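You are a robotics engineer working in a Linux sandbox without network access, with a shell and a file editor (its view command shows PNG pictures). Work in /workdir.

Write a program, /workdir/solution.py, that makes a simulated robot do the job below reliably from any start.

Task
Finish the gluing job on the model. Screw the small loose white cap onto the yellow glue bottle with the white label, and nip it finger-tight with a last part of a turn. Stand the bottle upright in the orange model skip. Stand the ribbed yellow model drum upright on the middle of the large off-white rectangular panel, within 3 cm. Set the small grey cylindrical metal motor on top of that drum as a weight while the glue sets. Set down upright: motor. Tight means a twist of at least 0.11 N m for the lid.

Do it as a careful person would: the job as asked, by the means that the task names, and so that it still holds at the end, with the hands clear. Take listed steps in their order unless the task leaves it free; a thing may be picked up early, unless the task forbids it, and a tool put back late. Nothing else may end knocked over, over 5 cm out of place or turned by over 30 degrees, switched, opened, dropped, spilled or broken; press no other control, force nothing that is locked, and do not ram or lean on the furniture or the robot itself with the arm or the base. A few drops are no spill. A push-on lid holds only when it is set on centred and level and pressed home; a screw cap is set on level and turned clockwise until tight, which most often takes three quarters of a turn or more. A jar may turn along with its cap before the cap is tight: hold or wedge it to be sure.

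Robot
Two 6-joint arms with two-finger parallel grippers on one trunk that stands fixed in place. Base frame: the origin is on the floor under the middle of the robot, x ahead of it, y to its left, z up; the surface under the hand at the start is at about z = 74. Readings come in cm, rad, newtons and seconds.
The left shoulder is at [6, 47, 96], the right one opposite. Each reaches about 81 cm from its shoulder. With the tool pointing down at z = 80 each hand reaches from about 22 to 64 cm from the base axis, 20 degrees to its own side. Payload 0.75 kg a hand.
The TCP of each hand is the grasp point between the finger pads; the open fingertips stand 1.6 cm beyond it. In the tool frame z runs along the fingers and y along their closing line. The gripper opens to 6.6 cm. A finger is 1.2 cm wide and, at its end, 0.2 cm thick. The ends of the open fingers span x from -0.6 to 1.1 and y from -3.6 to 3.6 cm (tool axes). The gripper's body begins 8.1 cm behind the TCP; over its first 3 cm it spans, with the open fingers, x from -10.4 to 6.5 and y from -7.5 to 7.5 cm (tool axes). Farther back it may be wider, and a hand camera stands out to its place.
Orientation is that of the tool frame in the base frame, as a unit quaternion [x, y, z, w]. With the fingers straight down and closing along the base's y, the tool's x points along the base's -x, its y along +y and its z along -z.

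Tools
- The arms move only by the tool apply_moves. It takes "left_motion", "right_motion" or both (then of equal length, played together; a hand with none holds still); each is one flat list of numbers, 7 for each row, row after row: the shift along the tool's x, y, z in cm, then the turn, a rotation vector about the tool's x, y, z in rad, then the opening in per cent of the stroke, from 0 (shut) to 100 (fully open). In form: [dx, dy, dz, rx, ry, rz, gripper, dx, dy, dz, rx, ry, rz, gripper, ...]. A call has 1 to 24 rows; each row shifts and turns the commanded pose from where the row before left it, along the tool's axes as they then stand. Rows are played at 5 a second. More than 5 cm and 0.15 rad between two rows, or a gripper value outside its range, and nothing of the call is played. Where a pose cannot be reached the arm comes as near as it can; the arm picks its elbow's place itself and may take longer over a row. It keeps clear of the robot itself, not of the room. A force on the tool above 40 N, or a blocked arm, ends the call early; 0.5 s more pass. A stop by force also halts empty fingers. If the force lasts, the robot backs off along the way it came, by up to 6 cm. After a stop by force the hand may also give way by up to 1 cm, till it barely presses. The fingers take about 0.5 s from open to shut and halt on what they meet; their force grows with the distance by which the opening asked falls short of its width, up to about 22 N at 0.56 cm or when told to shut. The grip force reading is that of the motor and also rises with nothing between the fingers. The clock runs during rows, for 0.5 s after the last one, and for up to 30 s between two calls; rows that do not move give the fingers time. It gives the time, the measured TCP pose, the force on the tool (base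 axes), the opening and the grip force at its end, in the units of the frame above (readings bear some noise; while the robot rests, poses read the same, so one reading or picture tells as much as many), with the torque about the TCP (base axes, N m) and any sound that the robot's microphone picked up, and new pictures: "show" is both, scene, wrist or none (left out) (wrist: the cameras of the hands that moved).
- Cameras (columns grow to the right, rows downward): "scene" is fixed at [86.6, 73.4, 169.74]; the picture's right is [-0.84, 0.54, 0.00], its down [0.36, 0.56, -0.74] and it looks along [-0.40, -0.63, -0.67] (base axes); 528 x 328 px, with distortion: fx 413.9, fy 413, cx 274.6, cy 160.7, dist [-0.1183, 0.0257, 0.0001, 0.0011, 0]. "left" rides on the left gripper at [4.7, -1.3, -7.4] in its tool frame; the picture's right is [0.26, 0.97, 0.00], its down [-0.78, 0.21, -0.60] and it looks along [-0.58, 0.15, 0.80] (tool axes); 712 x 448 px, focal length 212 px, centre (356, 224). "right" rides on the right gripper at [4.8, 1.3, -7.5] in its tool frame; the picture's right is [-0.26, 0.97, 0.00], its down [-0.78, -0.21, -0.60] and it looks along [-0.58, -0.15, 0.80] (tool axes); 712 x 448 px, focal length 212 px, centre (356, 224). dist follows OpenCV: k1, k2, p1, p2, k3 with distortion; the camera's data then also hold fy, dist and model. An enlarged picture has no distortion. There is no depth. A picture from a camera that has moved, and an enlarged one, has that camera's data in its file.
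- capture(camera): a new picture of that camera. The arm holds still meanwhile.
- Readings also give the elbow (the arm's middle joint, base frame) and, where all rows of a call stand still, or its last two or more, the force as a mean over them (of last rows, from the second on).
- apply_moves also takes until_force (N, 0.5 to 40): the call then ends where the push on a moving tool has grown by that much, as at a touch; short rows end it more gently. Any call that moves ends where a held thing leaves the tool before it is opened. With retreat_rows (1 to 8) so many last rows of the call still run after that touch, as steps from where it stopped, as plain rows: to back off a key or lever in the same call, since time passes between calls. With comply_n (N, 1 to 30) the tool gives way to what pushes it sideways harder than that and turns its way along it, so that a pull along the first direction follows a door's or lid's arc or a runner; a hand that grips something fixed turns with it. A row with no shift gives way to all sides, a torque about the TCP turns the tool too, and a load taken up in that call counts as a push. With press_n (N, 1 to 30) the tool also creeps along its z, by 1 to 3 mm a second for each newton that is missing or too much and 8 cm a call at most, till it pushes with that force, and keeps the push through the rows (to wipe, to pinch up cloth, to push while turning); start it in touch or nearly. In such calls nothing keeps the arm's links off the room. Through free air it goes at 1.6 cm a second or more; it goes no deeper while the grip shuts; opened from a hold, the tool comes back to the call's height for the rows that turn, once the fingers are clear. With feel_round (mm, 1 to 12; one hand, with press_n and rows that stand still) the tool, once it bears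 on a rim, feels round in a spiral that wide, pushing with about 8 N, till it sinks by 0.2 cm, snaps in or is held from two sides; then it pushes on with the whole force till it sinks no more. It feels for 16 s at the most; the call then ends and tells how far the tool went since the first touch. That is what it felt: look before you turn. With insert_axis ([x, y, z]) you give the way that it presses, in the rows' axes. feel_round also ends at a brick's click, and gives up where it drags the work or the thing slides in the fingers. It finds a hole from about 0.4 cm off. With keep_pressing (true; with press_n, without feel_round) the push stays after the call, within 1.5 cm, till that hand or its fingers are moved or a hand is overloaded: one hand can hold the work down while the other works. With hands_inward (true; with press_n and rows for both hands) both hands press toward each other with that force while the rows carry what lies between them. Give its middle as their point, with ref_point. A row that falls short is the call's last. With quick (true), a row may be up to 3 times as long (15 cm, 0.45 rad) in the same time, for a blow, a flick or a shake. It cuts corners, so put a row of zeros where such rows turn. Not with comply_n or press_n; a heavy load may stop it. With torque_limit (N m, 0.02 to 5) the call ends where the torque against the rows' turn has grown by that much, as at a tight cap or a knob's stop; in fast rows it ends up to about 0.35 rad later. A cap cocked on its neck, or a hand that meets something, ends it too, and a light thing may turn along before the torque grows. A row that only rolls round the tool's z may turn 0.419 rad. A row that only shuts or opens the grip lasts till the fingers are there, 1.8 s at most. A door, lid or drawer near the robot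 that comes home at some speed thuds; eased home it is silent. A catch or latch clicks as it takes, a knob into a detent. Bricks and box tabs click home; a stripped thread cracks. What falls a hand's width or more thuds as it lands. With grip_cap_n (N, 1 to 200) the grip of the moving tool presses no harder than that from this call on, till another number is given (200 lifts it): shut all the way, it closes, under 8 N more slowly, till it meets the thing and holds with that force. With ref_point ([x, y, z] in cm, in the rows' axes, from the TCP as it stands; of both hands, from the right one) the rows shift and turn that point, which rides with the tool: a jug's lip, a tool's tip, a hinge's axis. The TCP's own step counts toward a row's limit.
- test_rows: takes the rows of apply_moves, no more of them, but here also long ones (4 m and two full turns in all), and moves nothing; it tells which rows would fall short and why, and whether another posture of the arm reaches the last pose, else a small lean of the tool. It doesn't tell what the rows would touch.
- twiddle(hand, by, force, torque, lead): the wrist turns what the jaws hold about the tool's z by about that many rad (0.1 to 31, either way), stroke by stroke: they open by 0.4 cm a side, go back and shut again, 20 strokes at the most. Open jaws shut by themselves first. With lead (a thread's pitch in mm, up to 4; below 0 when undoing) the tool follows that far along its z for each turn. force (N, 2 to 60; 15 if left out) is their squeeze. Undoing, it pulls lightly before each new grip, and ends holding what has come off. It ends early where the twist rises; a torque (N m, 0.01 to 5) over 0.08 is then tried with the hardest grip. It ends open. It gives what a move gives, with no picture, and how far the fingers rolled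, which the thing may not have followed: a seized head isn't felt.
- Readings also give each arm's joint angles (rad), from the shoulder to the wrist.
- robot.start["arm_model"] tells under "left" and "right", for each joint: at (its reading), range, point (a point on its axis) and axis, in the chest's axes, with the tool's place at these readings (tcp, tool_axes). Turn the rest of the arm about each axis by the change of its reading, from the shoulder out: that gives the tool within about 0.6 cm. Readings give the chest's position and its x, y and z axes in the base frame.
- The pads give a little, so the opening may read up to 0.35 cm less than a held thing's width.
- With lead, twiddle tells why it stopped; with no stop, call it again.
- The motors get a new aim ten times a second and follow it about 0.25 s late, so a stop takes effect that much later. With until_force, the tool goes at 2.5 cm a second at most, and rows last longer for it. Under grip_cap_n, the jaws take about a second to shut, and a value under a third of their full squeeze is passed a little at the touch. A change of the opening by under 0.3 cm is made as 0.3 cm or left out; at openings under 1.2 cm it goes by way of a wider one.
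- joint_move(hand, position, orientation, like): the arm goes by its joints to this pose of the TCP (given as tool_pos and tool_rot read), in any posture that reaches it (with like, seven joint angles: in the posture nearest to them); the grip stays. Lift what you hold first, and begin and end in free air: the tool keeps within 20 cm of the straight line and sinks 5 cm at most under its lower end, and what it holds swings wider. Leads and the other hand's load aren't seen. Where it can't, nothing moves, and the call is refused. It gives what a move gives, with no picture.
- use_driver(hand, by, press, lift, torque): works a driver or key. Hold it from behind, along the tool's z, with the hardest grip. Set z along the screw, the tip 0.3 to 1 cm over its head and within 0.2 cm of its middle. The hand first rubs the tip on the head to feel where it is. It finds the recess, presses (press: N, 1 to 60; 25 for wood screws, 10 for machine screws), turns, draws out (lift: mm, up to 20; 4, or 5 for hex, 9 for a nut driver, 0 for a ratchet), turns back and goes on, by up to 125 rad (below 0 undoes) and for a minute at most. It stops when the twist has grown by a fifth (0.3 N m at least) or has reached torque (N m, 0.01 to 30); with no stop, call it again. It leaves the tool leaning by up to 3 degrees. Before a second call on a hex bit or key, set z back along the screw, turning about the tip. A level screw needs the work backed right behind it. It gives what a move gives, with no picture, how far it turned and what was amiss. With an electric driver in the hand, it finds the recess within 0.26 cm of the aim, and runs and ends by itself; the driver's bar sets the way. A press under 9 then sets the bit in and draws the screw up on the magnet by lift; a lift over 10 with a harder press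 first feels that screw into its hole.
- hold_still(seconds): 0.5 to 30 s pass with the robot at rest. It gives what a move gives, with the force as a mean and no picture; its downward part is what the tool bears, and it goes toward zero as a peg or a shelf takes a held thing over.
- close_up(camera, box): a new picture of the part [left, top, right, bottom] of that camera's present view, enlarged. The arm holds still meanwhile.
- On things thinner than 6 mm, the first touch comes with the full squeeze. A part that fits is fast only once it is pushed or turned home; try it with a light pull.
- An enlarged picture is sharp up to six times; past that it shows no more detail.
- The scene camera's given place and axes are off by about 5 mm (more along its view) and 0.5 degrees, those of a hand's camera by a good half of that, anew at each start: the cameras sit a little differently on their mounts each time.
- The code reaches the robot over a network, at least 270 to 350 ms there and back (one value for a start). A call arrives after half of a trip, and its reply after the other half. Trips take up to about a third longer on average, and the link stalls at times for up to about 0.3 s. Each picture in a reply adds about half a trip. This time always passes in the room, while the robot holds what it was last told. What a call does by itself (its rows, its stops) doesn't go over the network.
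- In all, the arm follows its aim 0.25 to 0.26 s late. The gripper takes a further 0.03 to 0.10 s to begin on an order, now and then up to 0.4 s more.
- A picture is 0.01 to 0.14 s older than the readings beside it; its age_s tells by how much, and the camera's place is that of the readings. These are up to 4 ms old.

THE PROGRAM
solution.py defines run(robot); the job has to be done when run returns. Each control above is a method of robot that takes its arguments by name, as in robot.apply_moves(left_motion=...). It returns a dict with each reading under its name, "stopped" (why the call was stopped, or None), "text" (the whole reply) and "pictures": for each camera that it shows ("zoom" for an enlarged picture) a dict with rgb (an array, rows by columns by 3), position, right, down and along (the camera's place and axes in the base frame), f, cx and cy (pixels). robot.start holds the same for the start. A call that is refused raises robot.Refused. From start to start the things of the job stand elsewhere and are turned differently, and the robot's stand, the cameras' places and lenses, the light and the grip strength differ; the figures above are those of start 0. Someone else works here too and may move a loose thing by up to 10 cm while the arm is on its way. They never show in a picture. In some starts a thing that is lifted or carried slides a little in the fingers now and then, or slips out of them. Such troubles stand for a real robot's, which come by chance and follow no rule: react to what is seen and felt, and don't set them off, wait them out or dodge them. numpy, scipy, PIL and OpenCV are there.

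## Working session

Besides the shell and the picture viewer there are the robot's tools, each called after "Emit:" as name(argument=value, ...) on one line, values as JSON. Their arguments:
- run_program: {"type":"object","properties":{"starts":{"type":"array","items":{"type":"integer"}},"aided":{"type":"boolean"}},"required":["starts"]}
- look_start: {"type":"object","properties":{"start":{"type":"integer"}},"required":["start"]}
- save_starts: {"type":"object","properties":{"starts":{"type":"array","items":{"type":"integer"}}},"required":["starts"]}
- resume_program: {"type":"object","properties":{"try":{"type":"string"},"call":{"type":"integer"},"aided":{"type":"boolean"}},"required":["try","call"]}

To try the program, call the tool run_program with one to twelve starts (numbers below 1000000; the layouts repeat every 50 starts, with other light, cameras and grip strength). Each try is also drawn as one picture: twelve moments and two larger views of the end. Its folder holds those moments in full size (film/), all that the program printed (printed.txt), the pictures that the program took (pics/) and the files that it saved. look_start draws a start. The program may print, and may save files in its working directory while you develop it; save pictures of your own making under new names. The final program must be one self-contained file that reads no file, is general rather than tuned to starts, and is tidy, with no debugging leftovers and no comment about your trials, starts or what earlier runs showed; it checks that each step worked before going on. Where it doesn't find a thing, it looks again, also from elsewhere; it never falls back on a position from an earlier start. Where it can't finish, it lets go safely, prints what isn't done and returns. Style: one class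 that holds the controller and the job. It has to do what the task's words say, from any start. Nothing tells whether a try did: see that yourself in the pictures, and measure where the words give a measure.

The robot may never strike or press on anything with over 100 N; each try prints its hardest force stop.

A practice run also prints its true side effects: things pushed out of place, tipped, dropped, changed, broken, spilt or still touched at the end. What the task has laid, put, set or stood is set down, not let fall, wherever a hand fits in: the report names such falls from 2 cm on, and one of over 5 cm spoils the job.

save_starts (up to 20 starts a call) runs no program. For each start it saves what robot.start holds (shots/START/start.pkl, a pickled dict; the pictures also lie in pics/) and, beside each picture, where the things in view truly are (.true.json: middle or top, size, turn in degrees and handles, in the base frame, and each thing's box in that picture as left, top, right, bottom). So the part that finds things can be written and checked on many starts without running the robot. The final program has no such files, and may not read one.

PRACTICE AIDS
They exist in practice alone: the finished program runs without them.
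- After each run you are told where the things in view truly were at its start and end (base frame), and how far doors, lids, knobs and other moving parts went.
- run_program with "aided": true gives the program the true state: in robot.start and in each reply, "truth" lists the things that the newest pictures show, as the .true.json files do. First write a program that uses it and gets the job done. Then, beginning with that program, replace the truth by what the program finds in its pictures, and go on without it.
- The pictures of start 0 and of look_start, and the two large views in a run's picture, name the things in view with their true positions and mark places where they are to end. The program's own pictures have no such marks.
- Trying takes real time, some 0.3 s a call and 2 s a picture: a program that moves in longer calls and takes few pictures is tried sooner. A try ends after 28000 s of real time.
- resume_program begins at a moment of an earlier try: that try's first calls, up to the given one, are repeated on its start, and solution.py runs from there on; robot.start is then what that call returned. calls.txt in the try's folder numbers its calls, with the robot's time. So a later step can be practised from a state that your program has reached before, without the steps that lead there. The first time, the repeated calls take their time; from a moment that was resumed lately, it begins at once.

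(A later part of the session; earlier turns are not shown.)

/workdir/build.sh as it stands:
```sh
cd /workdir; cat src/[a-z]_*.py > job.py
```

Emit:
run_program(starts=[110,111,112,113,114,115,116,117,118,119], aided=true)

```text
start 110: the program ran to its end; ended at 450 s after 256 calls; force stops 0; side effects: none; picture: runs/053_start110/film.png
truly, at the start (base frame, cm): glue bottle middle [43.3, -2.4, 78.9], turned -82.0 degrees; model skip middle [58.0, -24.5, 76.3], turned 0.0 degrees; yellow model drum middle [27.0, -25.4, 77.1], turned -7.0 degrees; spare floor panel middle [41.7, 10.8, 74.4], turned 10.0 degrees; drive motor middle [42.2, -13.3, 76.8], turned 131.0 degrees; lid middle [49.0, -3.0, 74.8], turned -90.0 degrees; spare wheel middle [57.0, -49.5, 75.1], turned -90.0 degrees; model timber middle [63.5, -38.8, 74.7], turned -85.0 degrees; model timber middle [65.0, -41.0, 74.7], turned -86.0 degrees; model timber middle [66.0, -32.5, 74.7], turned -104.0 degrees
truly, at the end (base frame, cm): glue bottle middle [57.9, -24.4, 79.3], turned -109.0 degrees; model skip middle [58.0, -24.5, 76.3], turned 0.0 degrees; yellow model drum middle [41.7, 10.7, 77.9], turned 17.0 degrees; spare floor panel middle [41.7, 10.8, 74.4], turned 10.0 degrees; drive motor middle [41.6, 10.6, 83.9], turned 146.0 degrees; stray screw middle [53.2, -30.7, 74.2], turned -106.0 degrees; lid middle [57.9, -24.4, 83.7], turned -101.0 degrees; near cab door middle [27.5, -79.5, 89.9], turned to 0.0 degrees (shut 0.0, open 80.0); loading ramp middle [57.0, 42.7, 74.6], turned -90.0 degrees; spare wheel middle [57.0, -49.5, 75.1], turned -90.0 degrees
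truly, parts that move: near cab door turns from 0 (shut) to 80 (open) degrees: 0 at the start, 0 to 0 on the way, 0 at the end
bottle r l10 c0.5 [43. -3.]>[36. -4.] | cap r l10 c1.1 [49. -3.]>[ 32. -14.] | set_cap_on@99 | tighten@127 cap-269 bottle0 T0.42 | bottle r l0 c0.1 [36. -4.]>[ 58. -25.] | drum r l0 c0.0 [ 27. -26.]>[36.  0.] | drum l l0 c0.1 [36.  0.]>[42. 10.] | motor r l28 c2.1 [ 42. -14.]>[42. 10.] | take_stock@256
open: []

start 111: the program ran to its end; ended at 463 s after 251 calls; force stops 0; side effects: none; picture: runs/053_start111/film.png
truly, at the start (base frame, cm): glue bottle middle [46.8, -15.1, 78.9], turned -157.0 degrees; model skip middle [58.0, -19.5, 76.3], turned 0.0 degrees; yellow model drum middle [39.8, -7.6, 77.1], turned 97.0 degrees; spare floor panel middle [35.7, 14.5, 74.4], turned -144.0 degrees; drive motor middle [44.4, -1.4, 76.8], turned 77.0 degrees; lid middle [49.0, 2.0, 74.8], turned -90.0 degrees
truly, at the end (base frame, cm): glue bottle middle [58.0, -19.4, 79.3], turned -179.0 degrees; model skip middle [58.0, -19.5, 76.3], turned 0.0 degrees; yellow model drum middle [35.9, 14.0, 77.9], turned 107.0 degrees; spare floor panel middle [35.7, 14.5, 74.4], turned -144.0 degrees; drive motor middle [35.8, 13.9, 83.9], turned 81.0 degrees; near cab door middle [27.5, -74.5, 89.9], turned to 0.0 degrees (shut 0.0, open 80.0); stray screw middle [51.4, 34.3, 74.2], turned -111.0 degrees; stray screw middle [53.2, -25.7, 74.2], turned -106.0 degrees; spare wheel middle [57.0, -44.5, 75.1], turned -90.0 degrees; far cab door middle [44.9, -74.5, 89.9], turned to 0.0 degrees (shut 0.0, open 80.0); loading ramp middle [57.0, 47.7, 74.6], turned -90.0 degrees; lid middle [58.0, -19.4, 83.7], turned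 -122.0 degrees; truck front wheels middle [36.2, -76.5, 78.3], turned to -0.0 degrees (shut 0.0, open 360.0)
truly, parts that move: near cab door turns from 0 (shut) to 80 (open) degrees: 0 at the start, 0 to 0 on the way, 0 at the end; far cab door turns from 0 (shut) to 80 (open) degrees: 0 at the start, 0 to 0 on the way, 0 at the end; truck front wheels turns from 0 (shut) to 360 (open) degrees: -0 at the start, -0 to -0 on the way, -0 at the end
bottle r l0 c0.0 [ 47. -15.]>[34.  0.] | cap l l28 c2.6 [49.  2.]>[ 32. -14.] | set_cap_on@105 | tighten@144 cap-284 bottle-11 T0.46 | bottle r l10 c0.5 [34.  0.]>[ 58. -20.] | drum l l20 c1.8 [40. -8.]>[36. 14.] | motor l l20 c1.0 [45. -2.]>[36. 14.] | take_stock@251
open: []

start 112: the program ran to its end; ended at 430 s after 255 calls; force stops 0; side effects: none; picture: runs/053_start112/film.png
truly, at the start (base frame, cm): glue bottle middle [47.6, -3.4, 78.9], turned -141.0 degrees; model skip middle [58.0, -19.5, 76.3], turned 0.0 degrees; yellow model drum middle [30.1, -8.6, 77.1], turned 131.0 degrees; spare floor panel middle [35.9, 11.8, 74.4], turned -168.0 degrees; drive motor middle [36.8, -7.2, 76.8], turned 2.0 degrees; lid middle [49.0, 2.0, 74.8], turned -90.0 degrees; paint brush middle [66.4, 9.1, 74.5], turned 5.0 degrees; yellow duster middle [67.3, -4.4, 74.0], its own corners [[57.3, 6.0, 74.1], [56.7, -13.8, 74.1], [76.6, -14.4, 74.2], [77.2, 5.3, 74.1]], 100% lying open; paint stirrer middle [69.1, 13.4, 74.4], turned -10.0 degrees
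truly, at the end (base frame, cm): glue bottle middle [57.9, -19.3, 79.3], turned -159.0 degrees; model skip middle [58.0, -19.5, 76.3], turned 0.0 degrees; yellow model drum middle [35.9, 11.4, 77.9], turned 148.0 degrees; spare floor panel middle [35.9, 11.8, 74.4], turned -168.0 degrees; drive motor middle [35.8, 11.6, 83.9], turned 17.0 degrees; near cab door middle [27.5, -74.5, 89.9], turned to 0.0 degrees (shut 0.0, open 80.0); stray screw middle [51.4, 34.3, 74.2], turned -111.0 degrees; far cab door middle [44.9, -74.5, 89.9], turned to 0.0 degrees (shut 0.0, open 80.0); spare wheel middle [57.0, -44.5, 75.1], turned -90.0 degrees; stray screw middle [53.2, -25.7, 74.2], turned -106.0 degrees; loading ramp middle [57.0, 47.7, 74.6], turned -90.0 degrees; lid middle [57.9, -19.3, 83.7], turned -127.0 degrees; truck front wheels middle [36.2, -76.5, 78.3], turned to -0.0 degrees (shut 0.0, open 360.0); model truck middle [36.2, -95.7, 88.5], turned -90.0 degrees; green battery middle [58.0, -55.0, 75.0], turned -86.0 degrees
truly, parts that move: far cab door turns from 0 (shut) to 80 (open) degrees: 0 at the start, 0 to 0 on the way, 0 at the end; truck front wheels turns from 0 (shut) to 360 (open) degrees: -0 at the start, -0 to -0 on the way, -0 at the end; near cab door turns from 0 (shut) to 80 (open) degrees: 0 at the start, 0 to 0 on the way, 0 at the end
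bottle r l10 c0.8 [48. -3.]>[32.  0.] | cap r l28 c1.5 [49.  3.]>[ 44. -12.] | set_cap_on@107 | tighten@147 cap-285 bottle1 T0.51 | bottle r l10 c0.5 [33.  0.]>[ 58. -19.] | drum l l10 c1.3 [30. -8.]>[36. 13.] | motor l l20 c1.0 [37. -7.]>[36. 12.] | take_stock@255
open: []

start 113: the program ran to its end; ended at 493 s after 285 calls; force stops 0; side effects: none; picture: runs/053_start113/film.png
truly, at the start (base frame, cm): glue bottle middle [48.7, -8.6, 78.9], turned -111.0 degrees; model skip middle [63.0, -19.5, 76.3], turned 0.0 degrees; yellow model drum middle [43.4, -26.4, 77.1], turned -49.0 degrees; spare floor panel middle [40.6, 20.8, 74.4], turned 10.0 degrees; drive motor middle [47.5, 4.4, 76.8], turned 20.0 degrees; lid middle [54.0, 2.0, 74.8], turned -90.0 degrees; spare wheel middle [62.0, -44.5, 75.1], turned -90.0 degrees
truly, at the end (base frame, cm): glue bottle middle [63.0, -19.2, 79.3], turned -136.0 degrees; model skip middle [63.0, -19.5, 76.3], turned 0.0 degrees; yellow model drum middle [40.7, 20.8, 77.9], turned -3.0 degrees; spare floor panel middle [40.6, 20.8, 74.4], turned 10.0 degrees; drive motor middle [40.7, 20.8, 83.9], turned 28.0 degrees; near cab door middle [32.5, -74.5, 89.9], turned to 0.0 degrees (shut 0.0, open 80.0); stray screw middle [59.1, -38.1, 74.2], turned 20.0 degrees; far cab door middle [49.9, -74.5, 89.9], turned to 0.0 degrees (shut 0.0, open 80.0)
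truly, parts that move: near cab door turns from 0 (shut) to 80 (open) degrees: 0 at the start, 0 to 0 on the way, 0 at the end; far cab door turns from 0 (shut) to 80 (open) degrees: 0 at the start, 0 to 0 on the way, 0 at the end
bottle r l10 c0.5 [49. -9.]>[ 42. -14.] | cap r l42 c6.8 [55.  2.]>[ 52. -24.] | set_cap_on@99 | tighten@132 cap-271 bottle0 T0.43 | bottle r l20 c1.3 [ 42. -14.]>[ 64. -19.] | drum r l0 c0.2 [ 44. -26.]>[38.  0.] | drum l l0 c0.3 [38.  0.]>[41. 21.] | !! pick_up @196: the drum has been moved | take_stock@217 | drum l l20 c1.1 [39. -7.]>[41. 21.] | motor l l10 c0.7 [48.  4.]>[41. 21.] | take_stock@285
open: []

start 114: the program ran to its end; ended at 458 s after 257 calls; force stops 0; side effects: none; picture: runs/053_start114/film.png
truly, at the start (base frame, cm): glue bottle middle [52.9, -19.4, 78.9], turned 22.0 degrees; model skip middle [63.0, -24.5, 76.3], turned 0.0 degrees; yellow model drum middle [41.1, -31.5, 77.1], turned 58.0 degrees; spare floor panel middle [47.5, 11.1, 74.4], turned -4.0 degrees; drive motor middle [44.3, -4.2, 76.8], turned 130.0 degrees; lid middle [54.0, -3.0, 74.8], turned -90.0 degrees; spare wheel middle [62.0, -49.5, 75.1], turned -90.0 degrees; model timber middle [68.5, -38.8, 74.7], turned -85.0 degrees; paint brush middle [71.4, 4.1, 74.5], turned 5.0 degrees
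truly, at the end (base frame, cm): glue bottle middle [62.9, -24.5, 79.3], turned 9.0 degrees; model skip middle [63.0, -24.5, 76.3], turned 0.0 degrees; yellow model drum middle [47.6, 11.1, 77.9], turned 107.0 degrees; spare floor panel middle [47.5, 11.1, 74.4], turned -4.0 degrees; drive motor middle [47.6, 10.9, 83.9], turned 143.0 degrees; near cab door middle [32.5, -79.5, 89.9], turned to 0.0 degrees (shut 0.0, open 80.0); stray screw middle [58.2, -30.7, 74.2], turned -106.0 degrees; lid middle [62.9, -24.5, 83.7], turned -100.0 degrees
truly, parts that move: near cab door turns from 0 (shut) to 80 (open) degrees: 0 at the start, 0 to 0 on the way, 0 at the end; drill switch turns from 0 (shut) to 24 (open) degrees: -0 at the start, -0 to -0 on the way, -0 at the end
bottle r l0 c0.0 [ 53. -19.]>[ 36. -12.] | cap r l20 c2.3 [54. -3.]>[ 44. -20.] | set_cap_on@98 | tighten@128 cap-266 bottle0 T0.32 | bottle r l20 c1.0 [ 36. -12.]>[ 63. -24.] | drum r l0 c0.0 [ 41. -32.]>[36. -2.] | drum l l0 c0.5 [36. -2.]>[47. 11.] | motor l l20 c1.4 [44. -4.]>[47. 11.] | take_stock@257
open: []

start 115: the program ran to its end; ended at 508 s after 298 calls; force stops 0; side effects: none; picture: runs/053_start115/film.png
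truly, at the start (base frame, cm): glue bottle middle [51.0, -7.8, 78.9], turned -103.0 degrees; model skip middle [63.0, -14.5, 76.3], turned 0.0 degrees; yellow model drum middle [54.8, 1.3, 77.1], turned -25.0 degrees; spare floor panel middle [48.6, 30.9, 74.4], turned 18.0 degrees; drive motor middle [44.3, -6.7, 76.8], turned -115.0 degrees; lid middle [54.0, 7.0, 74.8], turned -90.0 degrees
truly, at the end (base frame, cm): glue bottle middle [63.5, -14.5, 79.3], turned -104.0 degrees; model skip middle [63.0, -14.5, 76.3], turned 0.0 degrees; yellow model drum middle [49.0, 30.7, 77.9], turned -4.0 degrees; spare floor panel middle [48.6, 30.9, 74.4], turned 18.0 degrees; drive motor middle [48.9, 30.7, 83.9], turned -81.0 degrees; near cab door middle [32.5, -69.5, 89.9], turned to 0.0 degrees (shut 0.0, open 80.0); far cab door middle [49.9, -69.5, 89.9], turned to 0.0 degrees (shut 0.0, open 80.0); truck front wheels middle [41.2, -71.5, 78.3], turned to -0.0 degrees (shut 0.0, open 360.0); model truck middle [41.2, -90.7, 88.5], turned -90.0 degrees; stray screw middle [59.1, -33.1, 74.2], turned 20.0 degrees
truly, parts that move: near cab door turns from 0 (shut) to 80 (open) degrees: 0 at the start, 0 to 0 on the way, 0 at the end; far cab door turns from 0 (shut) to 80 (open) degrees: 0 at the start, 0 to 0 on the way, 0 at the end; truck front wheels turns from 0 (shut) to 360 (open) degrees: -0 at the start, -0 to -0 on the way, -0 at the end; drill switch turns from 0 (shut) to 24 (open) degrees: -0 at the start, -0 to -0 on the way, -0 at the end
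bottle r l10 c0.8 [52. -8.]>[38.  2.] | cap l l20 c1.3 [55.  7.]>[38. 14.] | set_cap_on@104 | tighten@134 cap-274 bottle-2 T0.35 | bottle r l28 c1.5 [38.  2.]>[ 64. -15.] | drum l l28 c2.0 [56.  1.]>[49. 31.] | !! carry @189: the drum has slid in the fingers | !! carry @192: the drum has slid in the fingers | take_stock@225 | drum l l10 c0.5 [54. 12.]>[49. 31.] | motor l l28 c1.7 [45. -7.]>[49. 31.] | take_stock@298
open: []

start 116: the program ran to its end; ended at 472 s after 278 calls; force stops 0; side effects: none; picture: runs/053_start116/film.png
truly, at the start (base frame, cm): glue bottle middle [48.1, 1.8, 78.9], turned 157.0 degrees; model skip middle [50.5, -10.0, 76.3], turned -77.0 degrees; yellow model drum middle [33.9, -14.2, 77.1], turned -34.0 degrees; spare floor panel middle [37.9, 27.0, 74.4], turned 5.0 degrees; drive motor middle [40.9, -1.3, 76.8], turned 149.0 degrees; lid middle [49.0, 7.0, 74.8], turned -90.0 degrees; paint brush middle [66.4, 14.1, 74.5], turned 5.0 degrees; model timber middle [63.5, -28.8, 74.7], turned -85.0 degrees; model timber middle [66.0, -22.5, 74.7], turned -104.0 degrees; spare wheel middle [57.0, -39.5, 75.1], turned -90.0 degrees; yellow duster middle [67.3, 0.6, 74.0], its own corners [[57.3, 11.0, 74.1], [56.7, -8.8, 74.1], [76.6, -9.4, 74.2], [77.2, 10.3, 74.1]], 100% lying open; cup of nuts middle [70.5, -13.5, 77.0], turned -90.0 degrees; model timber middle [65.0, -31.0, 74.7], turned -86.0 degrees; paint stirrer middle [69.1, 18.4, 74.4], turned -10.0 degrees
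truly, at the end (base frame, cm): glue bottle middle [51.0, -10.1, 79.3], turned 126.0 degrees; model skip middle [50.5, -10.0, 76.3], turned -77.0 degrees; yellow model drum middle [38.1, 26.9, 77.9], turned 8.0 degrees; spare floor panel middle [37.9, 27.0, 74.4], turned 5.0 degrees; drive motor middle [38.2, 26.8, 83.9], turned 171.0 degrees; near cab door middle [27.5, -69.5, 89.9], turned to 0.0 degrees (shut 0.0, open 80.0); far cab door middle [44.9, -69.5, 89.9], turned to 0.0 degrees (shut 0.0, open 80.0); truck front wheels middle [36.2, -71.5, 78.3], turned to -0.0 degrees (shut 0.0, open 360.0); stray screw middle [54.1, -33.1, 74.2], turned 20.0 degrees; model truck middle [36.2, -90.7, 88.5], turned -90.0 degrees; spare wheel middle [57.0, -39.5, 75.1], turned -90.0 degrees; stray screw middle [53.0, 20.5, 74.2], turned -35.0 degrees; lid middle [51.0, -10.1, 83.7], turned 116.0 degrees; loading ramp middle [57.0, 52.7, 74.6], turned -90.0 degrees; green battery middle [58.0, -50.0, 75.0], turned -86.0 degrees; stray screw middle [53.2, -20.7, 74.2], turned -106.0 degrees
truly, parts that move: near cab door turns from 0 (shut) to 80 (open) degrees: 0 at the start, 0 to 0 on the way, 0 at the end; far cab door turns from 0 (shut) to 80 (open) degrees: 0 at the start, 0 to 0 on the way, 0 at the end; truck front wheels turns from 0 (shut) to 360 (open) degrees: -0 at the start, -0 to -0 on the way, -0 at the end
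bottle l l20 c1.0 [48.  2.]>[34. 12.] | cap l l10 c0.5 [49.  7.]>[46. 14.] | set_cap_on@106 | tighten@140 cap-270 bottle-1 T0.38 | bottle r l28 c1.5 [34. 12.]>[ 51. -11.] | drum r l0 c0.0 [ 34. -15.]>[32.  0.] | drum l l0 c0.0 [32.  0.]>[38. 27.] | motor l l10 c0.7 [41. -2.]>[38. 27.] | take_stock@278
open: []

start 117: the program ran to its end; ended at 644 s after 370 calls; force stops 0; side effects: none; picture: runs/053_start117/film.png
truly, at the start (base frame, cm): glue bottle middle [45.9, -2.5, 78.9], turned 87.0 degrees; model skip middle [63.0, -24.5, 76.3], turned 0.0 degrees; yellow model drum middle [41.8, -19.2, 77.1], turned 127.0 degrees; spare floor panel middle [41.6, 14.3, 74.4], turned -25.0 degrees; drive motor middle [33.4, -13.3, 76.8], turned 163.0 degrees; lid middle [54.0, -3.0, 74.8], turned -90.0 degrees; spare wheel middle [62.0, -49.5, 75.1], turned -90.0 degrees; model timber middle [68.5, -38.8, 74.7], turned -85.0 degrees
truly, at the end (base frame, cm): glue bottle middle [63.2, -24.2, 79.3], turned 56.0 degrees; model skip middle [63.0, -24.5, 76.3], turned 0.0 degrees; yellow model drum middle [41.9, 14.2, 77.9], turned 157.0 degrees; spare floor panel middle [41.6, 14.3, 74.4], turned -25.0 degrees; drive motor middle [41.9, 14.3, 83.9], turned -173.0 degrees; near cab door middle [32.5, -79.5, 89.9], turned to 0.0 degrees (shut 0.0, open 80.0); stray screw middle [56.4, 29.3, 74.2], turned -111.0 degrees; stray screw middle [58.2, -30.7, 74.2], turned -106.0 degrees
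truly, parts that move: near cab door turns from 0 (shut) to 80 (open) degrees: 0 at the start, 0 to 0 on the way, 0 at the end
bottle r l10 c0.5 [46. -2.]>[40. -6.] | cap r l20 c2.3 [54. -3.]>[ 50. -12.] | !! set_cap_on @113: the bottle is not where it was | take_stock@156 | set_cap_on@187 | tighten@234 cap-339 bottle-3 T0.37 | bottle r l10 c0.8 [40. -6.]>[ 62. -24.] | drum r l10 c0.6 [ 41. -19.]>[38.  4.] | drum l l0 c0.0 [38.  4.]>[41. 15.] | motor l l28 c1.6 [ 33. -13.]>[42. 14.] | take_stock@370
open: []

start 118: the program ran to its end; ended at 482 s after 278 calls; force stops 0; side effects: none; picture: runs/053_start118/film.png
truly, at the start (base frame, cm): glue bottle middle [48.2, -18.9, 78.9], turned -65.0 degrees; model skip middle [58.0, -19.5, 76.3], turned 0.0 degrees; yellow model drum middle [33.5, -24.1, 77.1], turned 10.0 degrees; spare floor panel middle [32.0, 17.0, 74.4], turned -91.0 degrees; drive motor middle [49.5, -6.8, 76.8], turned -67.0 degrees; spare wheel middle [57.0, -44.5, 75.1], turned -90.0 degrees; model timber middle [63.5, -33.8, 74.7], turned -85.0 degrees; model timber middle [65.0, -36.0, 74.7], turned -86.0 degrees; model timber middle [66.0, -27.5, 74.7], turned -104.0 degrees; green battery middle [58.0, -55.0, 75.0], turned -86.0 degrees; lid middle [49.0, 2.0, 74.8], turned -90.0 degrees; model pallet middle [67.5, -45.5, 74.5], turned -99.0 degrees; cup of nuts middle [70.5, -18.5, 77.0], turned -90.0 degrees; far cab door middle [44.9, -74.5, 89.9], turned to 0.0 degrees (shut 0.0, open 80.0); blue model drum middle [79.5, -35.0, 77.1], turned -90.0 degrees; model pallet middle [69.5, -57.5, 74.5], turned -69.0 degrees
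truly, at the end (base frame, cm): glue bottle middle [57.8, -19.4, 79.3], turned -59.0 degrees; model skip middle [58.0, -19.5, 76.3], turned 0.0 degrees; yellow model drum middle [31.8, 16.9, 77.9], turned 42.0 degrees; spare floor panel middle [32.0, 17.0, 74.4], turned -91.0 degrees; drive motor middle [32.0, 17.1, 83.9], turned -41.0 degrees; near cab door middle [27.5, -74.5, 89.9], turned to 0.0 degrees (shut 0.0, open 80.0); far cab door middle [44.9, -74.5, 89.9], turned to 0.0 degrees (shut 0.0, open 80.0); spare wheel middle [57.0, -44.5, 75.1], turned -90.0 degrees; stray screw middle [53.2, -25.7, 74.2], turned -106.0 degrees; lid middle [57.8, -19.4, 83.7], turned -106.0 degrees; loading ramp middle [57.0, 47.7, 74.6], turned -90.0 degrees; truck front wheels middle [36.2, -76.5, 78.3], turned to -0.0 degrees (shut 0.0, open 360.0); green battery middle [58.0, -55.0, 75.0], turned -86.0 degrees; model truck middle [36.2, -95.7, 88.5], turned -90.0 degrees
truly, parts that move: far cab door turns from 0 (shut) to 80 (open) degrees: 0 at the start, 0 to 0 on the way, 0 at the end; near cab door turns from 0 (shut) to 80 (open) degrees: 0 at the start, 0 to 0 on the way, 0 at the end; truck front wheels turns from 0 (shut) to 360 (open) degrees: -0 at the start, -0 to -0 on the way, -0 at the end
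bottle r l0 c0.1 [ 48. -18.]>[ 40. -14.] | cap r l20 c2.5 [49.  2.]>[ 44. -26.] | set_cap_on@109 | tighten@145 cap-269 bottle0 T0.33 | bottle r l10 c0.5 [ 40. -14.]>[ 57. -19.] | drum r l0 c0.0 [ 33. -24.]>[32.  2.] | drum l l0 c0.0 [32.  2.]>[32. 18.] | motor r l35 c2.4 [49. -6.]>[32. 17.] | take_stock@278
open: []

start 119: the program ran to its end; ended at 498 s after 293 calls; force stops 0; side effects: none; picture: runs/053_start119/film.png
truly, at the start (base frame, cm): glue bottle middle [41.1, -1.5, 78.9], turned 161.0 degrees; model skip middle [51.7, -11.7, 76.3], turned 96.0 degrees; yellow model drum middle [31.1, -6.3, 77.1], turned -159.0 degrees; spare floor panel middle [39.1, 28.6, 74.4], turned -25.0 degrees; drive motor middle [28.3, 13.4, 76.8], turned 136.0 degrees; lid middle [49.0, 7.0, 74.8], turned -90.0 degrees; model timber middle [66.0, -22.5, 74.7], turned -104.0 degrees; model timber middle [63.5, -28.8, 74.7], turned -85.0 degrees
truly, at the end (base frame, cm): glue bottle middle [51.9, -11.4, 79.3], turned 146.0 degrees; model skip middle [51.7, -11.7, 76.3], turned 96.0 degrees; yellow model drum middle [39.3, 28.4, 77.9], turned -124.0 degrees; spare floor panel middle [39.1, 28.6, 74.4], turned -25.0 degrees; drive motor middle [39.3, 28.3, 83.9], turned 164.0 degrees; near cab door middle [27.5, -69.5, 89.9], turned to 0.0 degrees (shut 0.0, open 80.0); stray screw middle [51.4, 39.3, 74.2], turned -111.0 degrees; far cab door middle [44.9, -69.5, 89.9], turned to 0.0 degrees (shut 0.0, open 80.0); truck front wheels middle [36.2, -71.5, 78.3], turned to -0.0 degrees (shut 0.0, open 360.0); stray screw middle [54.1, -33.1, 74.2], turned 20.0 degrees; model truck middle [36.2, -90.7, 88.5], turned -90.0 degrees; spare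 wheel middle [57.0, -39.5, 75.1], turned -90.0 degrees; lid middle [51.9, -11.4, 83.7], turned 61.0 degrees; stray screw middle [53.0, 20.5, 74.2], turned -35.0 degrees; loading ramp middle [57.0, 52.7, 74.6], turned -90.0 degrees; green battery middle [58.0, -50.0, 75.0], turned -86.0 degrees
truly, parts that move: far cab door turns from 0 (shut) to 80 (open) degrees: 0 at the start, 0 to 0 on the way, 0 at the end; truck front wheels turns from 0 (shut) to 360 (open) degrees: -0 at the start, -0 to -0 on the way, -0 at the end; near cab door turns from 0 (shut) to 80 (open) degrees: 0 at the start, 0 to 0 on the way, 0 at the end
bottle l l10 c0.8 [41. -2.]>[42. 14.] | cap l l10 c1.5 [49.  7.]>[52. 24.] | set_cap_on@109 | tighten@142 cap-270 bottle0 T0.42 | bottle r l35 c3.1 [42. 14.]>[ 52. -12.] | !! pick_up @167: the bottle has slid in the fingers | take_stock@199 | bottle r l35 c1.9 [40. 12.]>[ 52. -12.] | drum l l10 c0.5 [31. -6.]>[39. 29.] | motor l l0 c0.0 [28. 13.]>[39. 28.] | take_stock@293
open: []
```

```bash
cd /workdir && grep -B34 '^!! set_cap_on' runs/053_start117/log.txt | cut -c1-210; grep -A40 '^Setback: the bottle is not' runs/053_start117/log.txt | grep -v 'look' | cut -c1-170 | head -24; echo; grep -B7 '^!! carry' runs/053_start115/log.txt | cut -c1-210
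```

```text
== pick_up cap  call 83 t 167.2
  look 17 call 86 right [ 49.86 -12.09  79.94] shift [ 0.04 -0.11 -0.05] 0.2deg
    seen cap [ 49.94 -12.    74.  ] d [ 0.02 -0.02] true [50.2, -12.2, 74.8]
  look 18 call 88 right [ 49.83 -12.05  76.37] shift [0.02 0.02 0.02] 0.0deg
    seen cap [ 49.94 -11.99  74.  ] d [-0.  0.] true [50.2, -12.2, 74.8]
      truth 94 lid [50.2, -12.2, 74.8] > [50.2, -12.1, 76.7] tilt 0
  look 19 call 95 right [ 49.79 -11.97  77.35] shift [-0.    0.   -0.01] 0.0deg
    load cap [-0.09  0.01  1.37] d [ 0.07  0.01 -0.1 ] tilt [0.08 0.25] z 75.98 true [75.9, 77.5] 0 score 0.94 w 2.02 all [0.96, 0.94]
== carry   bottle call 95 t 183.5
      truth 96 lid [50.2, -12.1, 76.7] > [43.7, -8.0, 87.6] tilt 1
  look 20 call 97 right [43.28 -7.74 88.26] shift [-0.09 -0.07 -0.01] 0.1deg
    load cap [-0.09  0.01  1.37] d [0. 0. 0.] tilt [ 0.65 -0.88] z 86.89 true [86.8, 88.4] 1 score 0.94 w 2.02 all [0.94, 0.94]
      truth 98 lid [43.7, -8.0, 87.6] > [40.4, -6.1, 89.2] tilt 0
  look 21 call 99 right [40.04 -5.83 89.93] shift [-0.01 -0.02  0.02] 0.1deg
    load cap [-0.09  0.01  1.37] d [ 0.   -0.   -0.01] tilt [-0.16  0.1 ] z 88.56 true [88.4, 90.1] 0 score 0.94 w 2.02 all [0.94, 0.94]
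    seen bottle [40.09 -5.72 74.  ] d [-0.01  0.02] true [40.3, -5.9, 78.9]
== set_cap_on  call 99 t 190.4
      truth 100 lid [40.4, -6.1, 89.3] > [40.3, -6.1, 84.7] tilt 1
  look 22 call 101 right [39.96 -5.83 85.39] shift [ 0.02 -0.02 -0.03] 0.0deg
    load cap [-0.11  0.01  1.39] d [-0.02 -0.    0.02] tilt [-0.65  0.46] z 84.00 true [83.9, 85.5] 1 score 0.86 w 2.02 all [0.86, 0.86]
    seen bottle [40.08 -5.69 74.  ] d [-0.01  0.03] true [40.3, -5.9, 78.9]
      truth 102 lid [40.3, -6.1, 84.7] > [40.3, -6.0, 85.8] tilt 0
  look 23 call 104 right [39.8  -5.54 85.85] shift [ 0.01  0.   -0.01] 0.0deg
    load cap [-0.12  0.    1.4 ] d [-0.01 -0.    0.01] tilt [ 0.27 -0.27] z 84.45 true [84.4, 86.0] 1 score 0.87 w 2.02 all [0.87, 0.87]
    seen bottle [40.08 -5.68 74.  ] d [0.   0.01] true [40.3, -5.9, 78.9]
  look 24 call 107 right [40.07 -5.51 85.52] shift [0.03 0.04 0.02] 0.1deg
    load cap [-0.12  0.    1.41] d [-0.01  0.    0.01] tilt [-0.03  0.06] z 84.11 true [84.0, 85.6] 0 score 0.89 w 2.02 all [0.88, 0.89]
    seen bottle [40.07 -5.7  74.  ] d [-0.01 -0.02] true [40.3, -5.9, 78.9]
      call 108 PRESS None t 204.9 [[0.7, 0.5, 0.3], [-5.7, -5.1, 12.5]] {'foot_top_z': [83.8, 85.4], 'tilt': 1} 
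      call 109 PRESS None t 207.0 [[1.2, 1.0, 0.2], [-5.0, -5.7, 14.9]] {'foot_top_z': [83.8, 85.4], 'tilt': 2} 
      call 110 PRESS 4 t 224.1 [[-1.2, 1.8, 1.3], [2.5, -2.6, 14.4]] {'foot_top_z': [83.8, 85.4], 'tilt': 2} the right tool went since the first touch: [-0.1, 0.22, -0.01]
      truth 111 lid [40.7, -5.1, 84.6] > [39.4, -5.8, 84.7] tilt 2
  look 25 call 113 right [39.45 -5.07 85.46] shift [ 0.04 -0.01  0.01] 0.1deg
    load cap [-0.08  0.01  1.35] d [ 0.04  0.01 -0.05] tilt [0.53 0.37] z 84.10 true [84.0, 85.6] 0 score 0.91 w 2.02 all [0.96, 0.91]
!! set_cap_on @113: the bottle is not where it was
Setback: the bottle is not where it was
saved J113.pkl at call 113
== take_stock  call 113 t 227.2
== put_aside right call 114 t 230.1
== carry   call 114 t 230.1
      truth 115 lid [39.8, -5.4, 84.8] > [45.1, -11.3, 81.6] tilt 1
    load cap [-0.08  0.01  1.36] d [-0. -0.  0.] tilt [-0.77  0.91] z 80.92 true [80.7, 82.4] 1 score 0.94 w 2.02 all [0.94, 0.94]
      truth 117 lid [45.1, -11.4, 81.6] > [48.1, -14.4, 76.9] tilt 0
    load cap [-0.09  0.01  1.36] d [-0. -0.  0.] tilt [-0.21  0.47] z 76.17 true [76.0, 77.6] 0 score 0.94 w 2.02 all [0.94, 0.94]
== set_down   call 118 t 236.9
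      truth 119 lid [48.2, -14.4, 76.8] > [48.6, -14.1, 75.6] tilt 1
    load cap [-0.09  0.01  1.36] d [ 0.  0. -0.] tilt [ 0.45 -0.51] z 74.94 true [74.8, 76.4] 1 score 0.94 w 2.02 all [0.94, 0.94]
    seen cap [ 48.37 -13.67  74.  ] d [0.18 0.15] true [48.6, -13.9, 74.8]
saved J156.pkl at call 156
== cap_bottle  call 156 t 298.2
== hold_bottle  call 156 t 298.2
    seen bottle [40.14 -5.65 74.  ] d [ 0.02 -0.03] true [40.4, -5.9, 78.9]
    neck call 165 [40.19 -5.8  73.9 ] d [ 0.05 -0.15 -0.1 ] score 0.94 cam [34.58  1.07 79.99]
    neck call 167 [40.19 -5.81 73.97] d [ 0.   -0.01  0.07] score 0.92 cam [34.51  0.91 77.73]
== pick_up cap  call 170 t 326.9
    seen cap [ 48.37 -13.66  74.  ] d [ 0.02 -0.01] true [48.6, -13.9, 74.8]
    seen cap [ 48.37 -13.64  74.  ] d [0.   0.02] true [48.6, -13.9, 74.8]
      truth 179 lid [48.7, -13.8, 74.9] > [48.8, -13.8, 77.0] tilt 0
    load cap [0.3  0.01 1.66] d [ 0.    0.01 -0.23] tilt [-0.39  0.51] z 76.29 true [76.2, 77.8] 0 score 0.96 w 2.05 all [0.94, 0.96]

    seen drum [55.65  1.17 74.  ] d [-0.01  0.02] true [54.8, 1.3, 77.1]
      truth 186 yellow model drum [54.9, 1.3, 77.2] > [55.2, 1.1, 79.8] tilt 1
  look 35 call 187 left [56.    0.95 82.4 ] shift [-0.02 -0.06  0.08] 0.1deg
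    load drum [ 2.71 -0.01  4.88] d [-0.   -0.01 -0.13] tilt [-0.19  0.04] z 76.82 true [76.6, 83.0] 1 score 0.98 w 4.08 all [0.99, 0.98]
== carry   panel call 187 t 336.5
      truth 188 yellow model drum [55.2, 1.0, 79.8] > [52.9, 12.0, 79.3] tilt 1
  look 36 call 189 left [53.57 12.03 81.87] shift [ 0.01  0.1  -0.04] 0.1deg
!! carry @189: the drum has slid in the fingers
--
Setback: the drum has slid in the fingers
saved J189.pkl at call 189
== take_stock  call 189 t 339.8
== put_aside left call 190 t 342.5
== carry   call 190 t 342.5
      truth 191 yellow model drum [52.9, 12.1, 79.3] > [53.5, 12.1, 77.2] tilt 1
  look 37 call 192 left [54.16 12.05 79.74] shift [ 0.04 -0.02 -0.04] 0.2deg
!! carry @192: the drum has slid in the fingers
```

```bash
cd /workdir && sh build.sh && wc -l job.py && ls && ls runs | tail -5 && sed -n 1,140p job.py
```

```text
1620 job.py
__pycache__
a.txt
b.txt
build.sh
calib1.py
calib2.py
colstat.py
data
dataset.py
dev.py
devlib.py
ed.py
fing.py
fing2.py
fing3.py
job.py
loads.py
mont.py
mont_s.py
nips.py
offl.py
ortho.py
pics
reg.py
runs
shots
sol_dev.py
sol_topple.py
solution.py
src
src_bak1
src_bak2
src_bak3
start0
stock.py
t1.py
t10.py
t11.py
t12.py
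t13.py
t14.py
t15.py
t16.py
t17.py
t18.py
t19.py
t2.py
t20.py
t21.py
t22.py
t23.py
t24.py
t25.py
t26.py
t27.py
t28.py
t29.py
t3.py
t30.py
t31.py
t4.py
t5.py
t6.py
t7.py
t8.py
t9.py
tab.py
v
views.pkl
053_start115
053_start116
053_start117
053_start118
053_start119
"""Cap the glue bottle, stand it in the skip, and stack drum and motor on the panel.

The readings of the hands are some degrees and millimetres off, so all work is done in the frame of
a map of the bench top: each hand picture is matched to the bench's texture, which gives the hand's
true pose, and the things are measured by fitting their outlines in those pictures.
Lengths are in cm, angles in rad.
"""
import collections
import contextlib
import functools
import itertools
import math
from types import SimpleNamespace

import cv2
import numpy as np
from scipy import ndimage
from scipy.optimize import least_squares, minimize
from scipy.spatial import KDTree
from scipy.spatial.transform import Rotation

BENCH_Z = 74.0
UP = np.array([0.0, 0.0, 1.0])
WORK_MIDDLE = np.array([42.0, 0.0, BENCH_Z])

# The map of the bench top: its corner, the side of a cell and the number of cells.
MAP_CORNER = np.array([16.0, -48.0])
MAP_CELL = 0.125
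MAP_SHAPE = (480, 768)
BENCH_TINT = np.array([1.08, 1.01, 0.91])

# The arms. JOINT_PLAY is how far friction lets each joint trail its aim, SAG how far weight pulls it past.
JOINTS = [0, 1, 3, 4, 5, 6]
JOINT_PLAY = np.array([0.002, 0.02, 0.008, 0.003, 0.004, 0.002])
SAG = np.array([0.0, 0.015, 0.005, 0.0, 0.0, 0.0])
POSE_ERROR = np.array([0.03, 0.012, 0.012, 0.04, 0.04, 0.02, 0.6, 0.6, 0.4, 0.008, 0.008, 0.008])
STROKE = 6.6
FINGERTIP = 1.55
ARM_LENGTH = 60.6
ELBOW_OFFSET = 0.196
WRIST_LENGTH = 20.0

# The point of the pads, in the tool's frame, that is put on a thing's axis, and the rest of the hand.
PAD_POINT = np.array([0.15, 0.0, 0.8])
HAND_BOXES = [((-3.5, -7.8, -10.5), (3.1, 7.8, -6.9)), ((-11.2, -2.4, -13.8), (-3.2, 2.4, -9.2)),
              ((2.8, -2.9, -10.0), (6.7, 2.9, -6.4)), ((-3.6, -3.6, -25.0), (3.6, 3.6, -10.0))]
LEANS = np.radians([0, 10, -12, 20, -24, 28, 35, 42])
SWINGS = np.radians(sorted(range(-90, 91, 15), key=abs))
MOST_SWING = math.radians(165)
# A lying thing that is taken with this lean can be stood up by a quarter turn about the closing line.
RAISING_LEAN = math.radians(-28)
MARGINS = (0.6, 1.4, 2.4)
# The corners of the room round its own platform that the robot keeps its hands out of.
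PLATFORM = np.array(list(itertools.product((0.0, 17.0), (-60.0, 60.0), (BENCH_Z, 85.0))))

# Places of the left hand, mirrored for the right one: at rest, and to look at the bench (x, y, lean).
PARK = np.array([24.0, 40.0, 100.0])
LOOKOUTS = [(27, 9, 0.0), (36, 24, 0.0), (44, 11, 0.15)]
LOOKOUT_Z = 102.0
SCENE_TILES = list(itertools.product([(21, 45), (43, 66)], [(-38, -11), (-13, 13), (11, 38)]))
SEARCH_AREA = np.array([27.0, 45.0])
# Scores of a fit: good enough for a thing where it is expected, beyond doubt, and the lead of a clearly better one.
FAIR, SURE, CLEARLY = 0.4, 0.8, 0.2
TRAVEL_HEIGHT = 4.0
CARRY_HEIGHT = 1.6
EXTRA_HEIGHT = 1.0
SKIP_FLOOR = 0.4
RELAY_COST = 2.5
ELBOW_ROOM = 11.0
MOST_STEPS = 30
MOST_REPEATS = 4

# Capping: how the other hand holds the bottle, and how far the cap's hand may roll beside it.
HOLD_LEAN = math.radians(79)
HOLD_HEIGHT = 6.0
NECK_TOP = 9.8
CAP_DEPTH = 1.0
FREE_ROLL = 0.6
LEAST_STROKES = 3
# Twists in N m, with the wrist's own friction: the growth that ends a stroke, the least that counts as
# tight, and the most that a nip goes to.
STOP_TORQUE, TIGHT_TORQUE, FIRM_TORQUE = 0.15, 0.22, 0.32

# Edges of a finger as the hand's camera sees them, with y counted outward from the pad's tip:
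# two ends, and the stretch between them that is in view.
PAD_EDGES = [((-0.1, 0.0, 1.55), (-2.47, 0.66, -4.97), 0.03, 0.95, 24),
             ((0.91, 0.0, 1.55), (-0.1, 0.0, 1.55), 0.15, 0.85, 8)]
NEAR_BACK_EDGE = ((0.91, 0.16, 1.55), (1.61, 2.31, -2.9), 0.05, 0.7, 16)
FAR_BACK_EDGE = ((0.91, 0.05, 1.55), (1.54, 2.77, -2.78), 0.05, 0.7, 16)
# Sections through a finger: z, x from and to, y from and to.
FINGER_SECTIONS = [(1.55, -0.1, 0.9, 0.0, 0.2), (-3.0, -1.8, 1.6, 0.45, 2.4), (-4.3, -2.4, 2.25, 0.6, 2.9),
                   (-5.4, -3.0, 2.4, 0.65, 3.0), (-7.0, -3.0, 2.2, 0.7, 2.9), (-8.1, -2.6, 2.0, 0.7, 2.9)]


def turn(vector):
    """The rotation matrix of a rotation vector."""
    angle = math.sqrt(float(np.dot(vector, vector)))
    if angle < 1e-12:
        return np.eye(3)
    x, y, z = np.asarray(vector) / angle
    cross = np.array([[0, -z, y], [z, 0, -x], [-y, x, 0]])
    return np.eye(3) + math.sin(angle) * cross + (1 - math.cos(angle)) * cross @ cross


def turn_vector(matrix):
    return Rotation.from_matrix(matrix).as_rotvec()


def norm(vectors):
    return np.linalg.norm(vectors, axis=-1)


def ramp(values, low, high):
    return np.clip((values - low) / (high - low), 0.0, 1.0)


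def wrap(angle):
    return (angle + math.pi) % (2 * math.pi) - math.pi


def on_bench(xy, height=0.0):
    xy = np.asarray(xy, float)[..., :2]
    return np.concatenate([xy, np.full(xy.shape[:-1] + (1,), BENCH_Z + height)], axis=-1)


def tool_axes(yaw, lean=0.0):
    """Fingers leaning from straight down toward the direction yaw, with a level closing line."""
    x, y, down, out = math.cos(yaw), math.sin(yaw), math.cos(lean), math.sin(lean)
    return np.array([[-x * down, -y, x * out], [-y * down, x, y * out], [-out, 0, -down]])


# ---------------------------------------------------------------------------------------------
# Arms

def make_arm(name, start):
    model = start["arm_model"][name]
    chest, chest_axes = np.array(start["chest position"]), np.array(start["chest axes"])
    axes = np.array(model["axis"])[JOINTS] @ chest_axes
    points = chest + np.array(model["point"])[JOINTS] @ chest_axes
    return SimpleNamespace(
```

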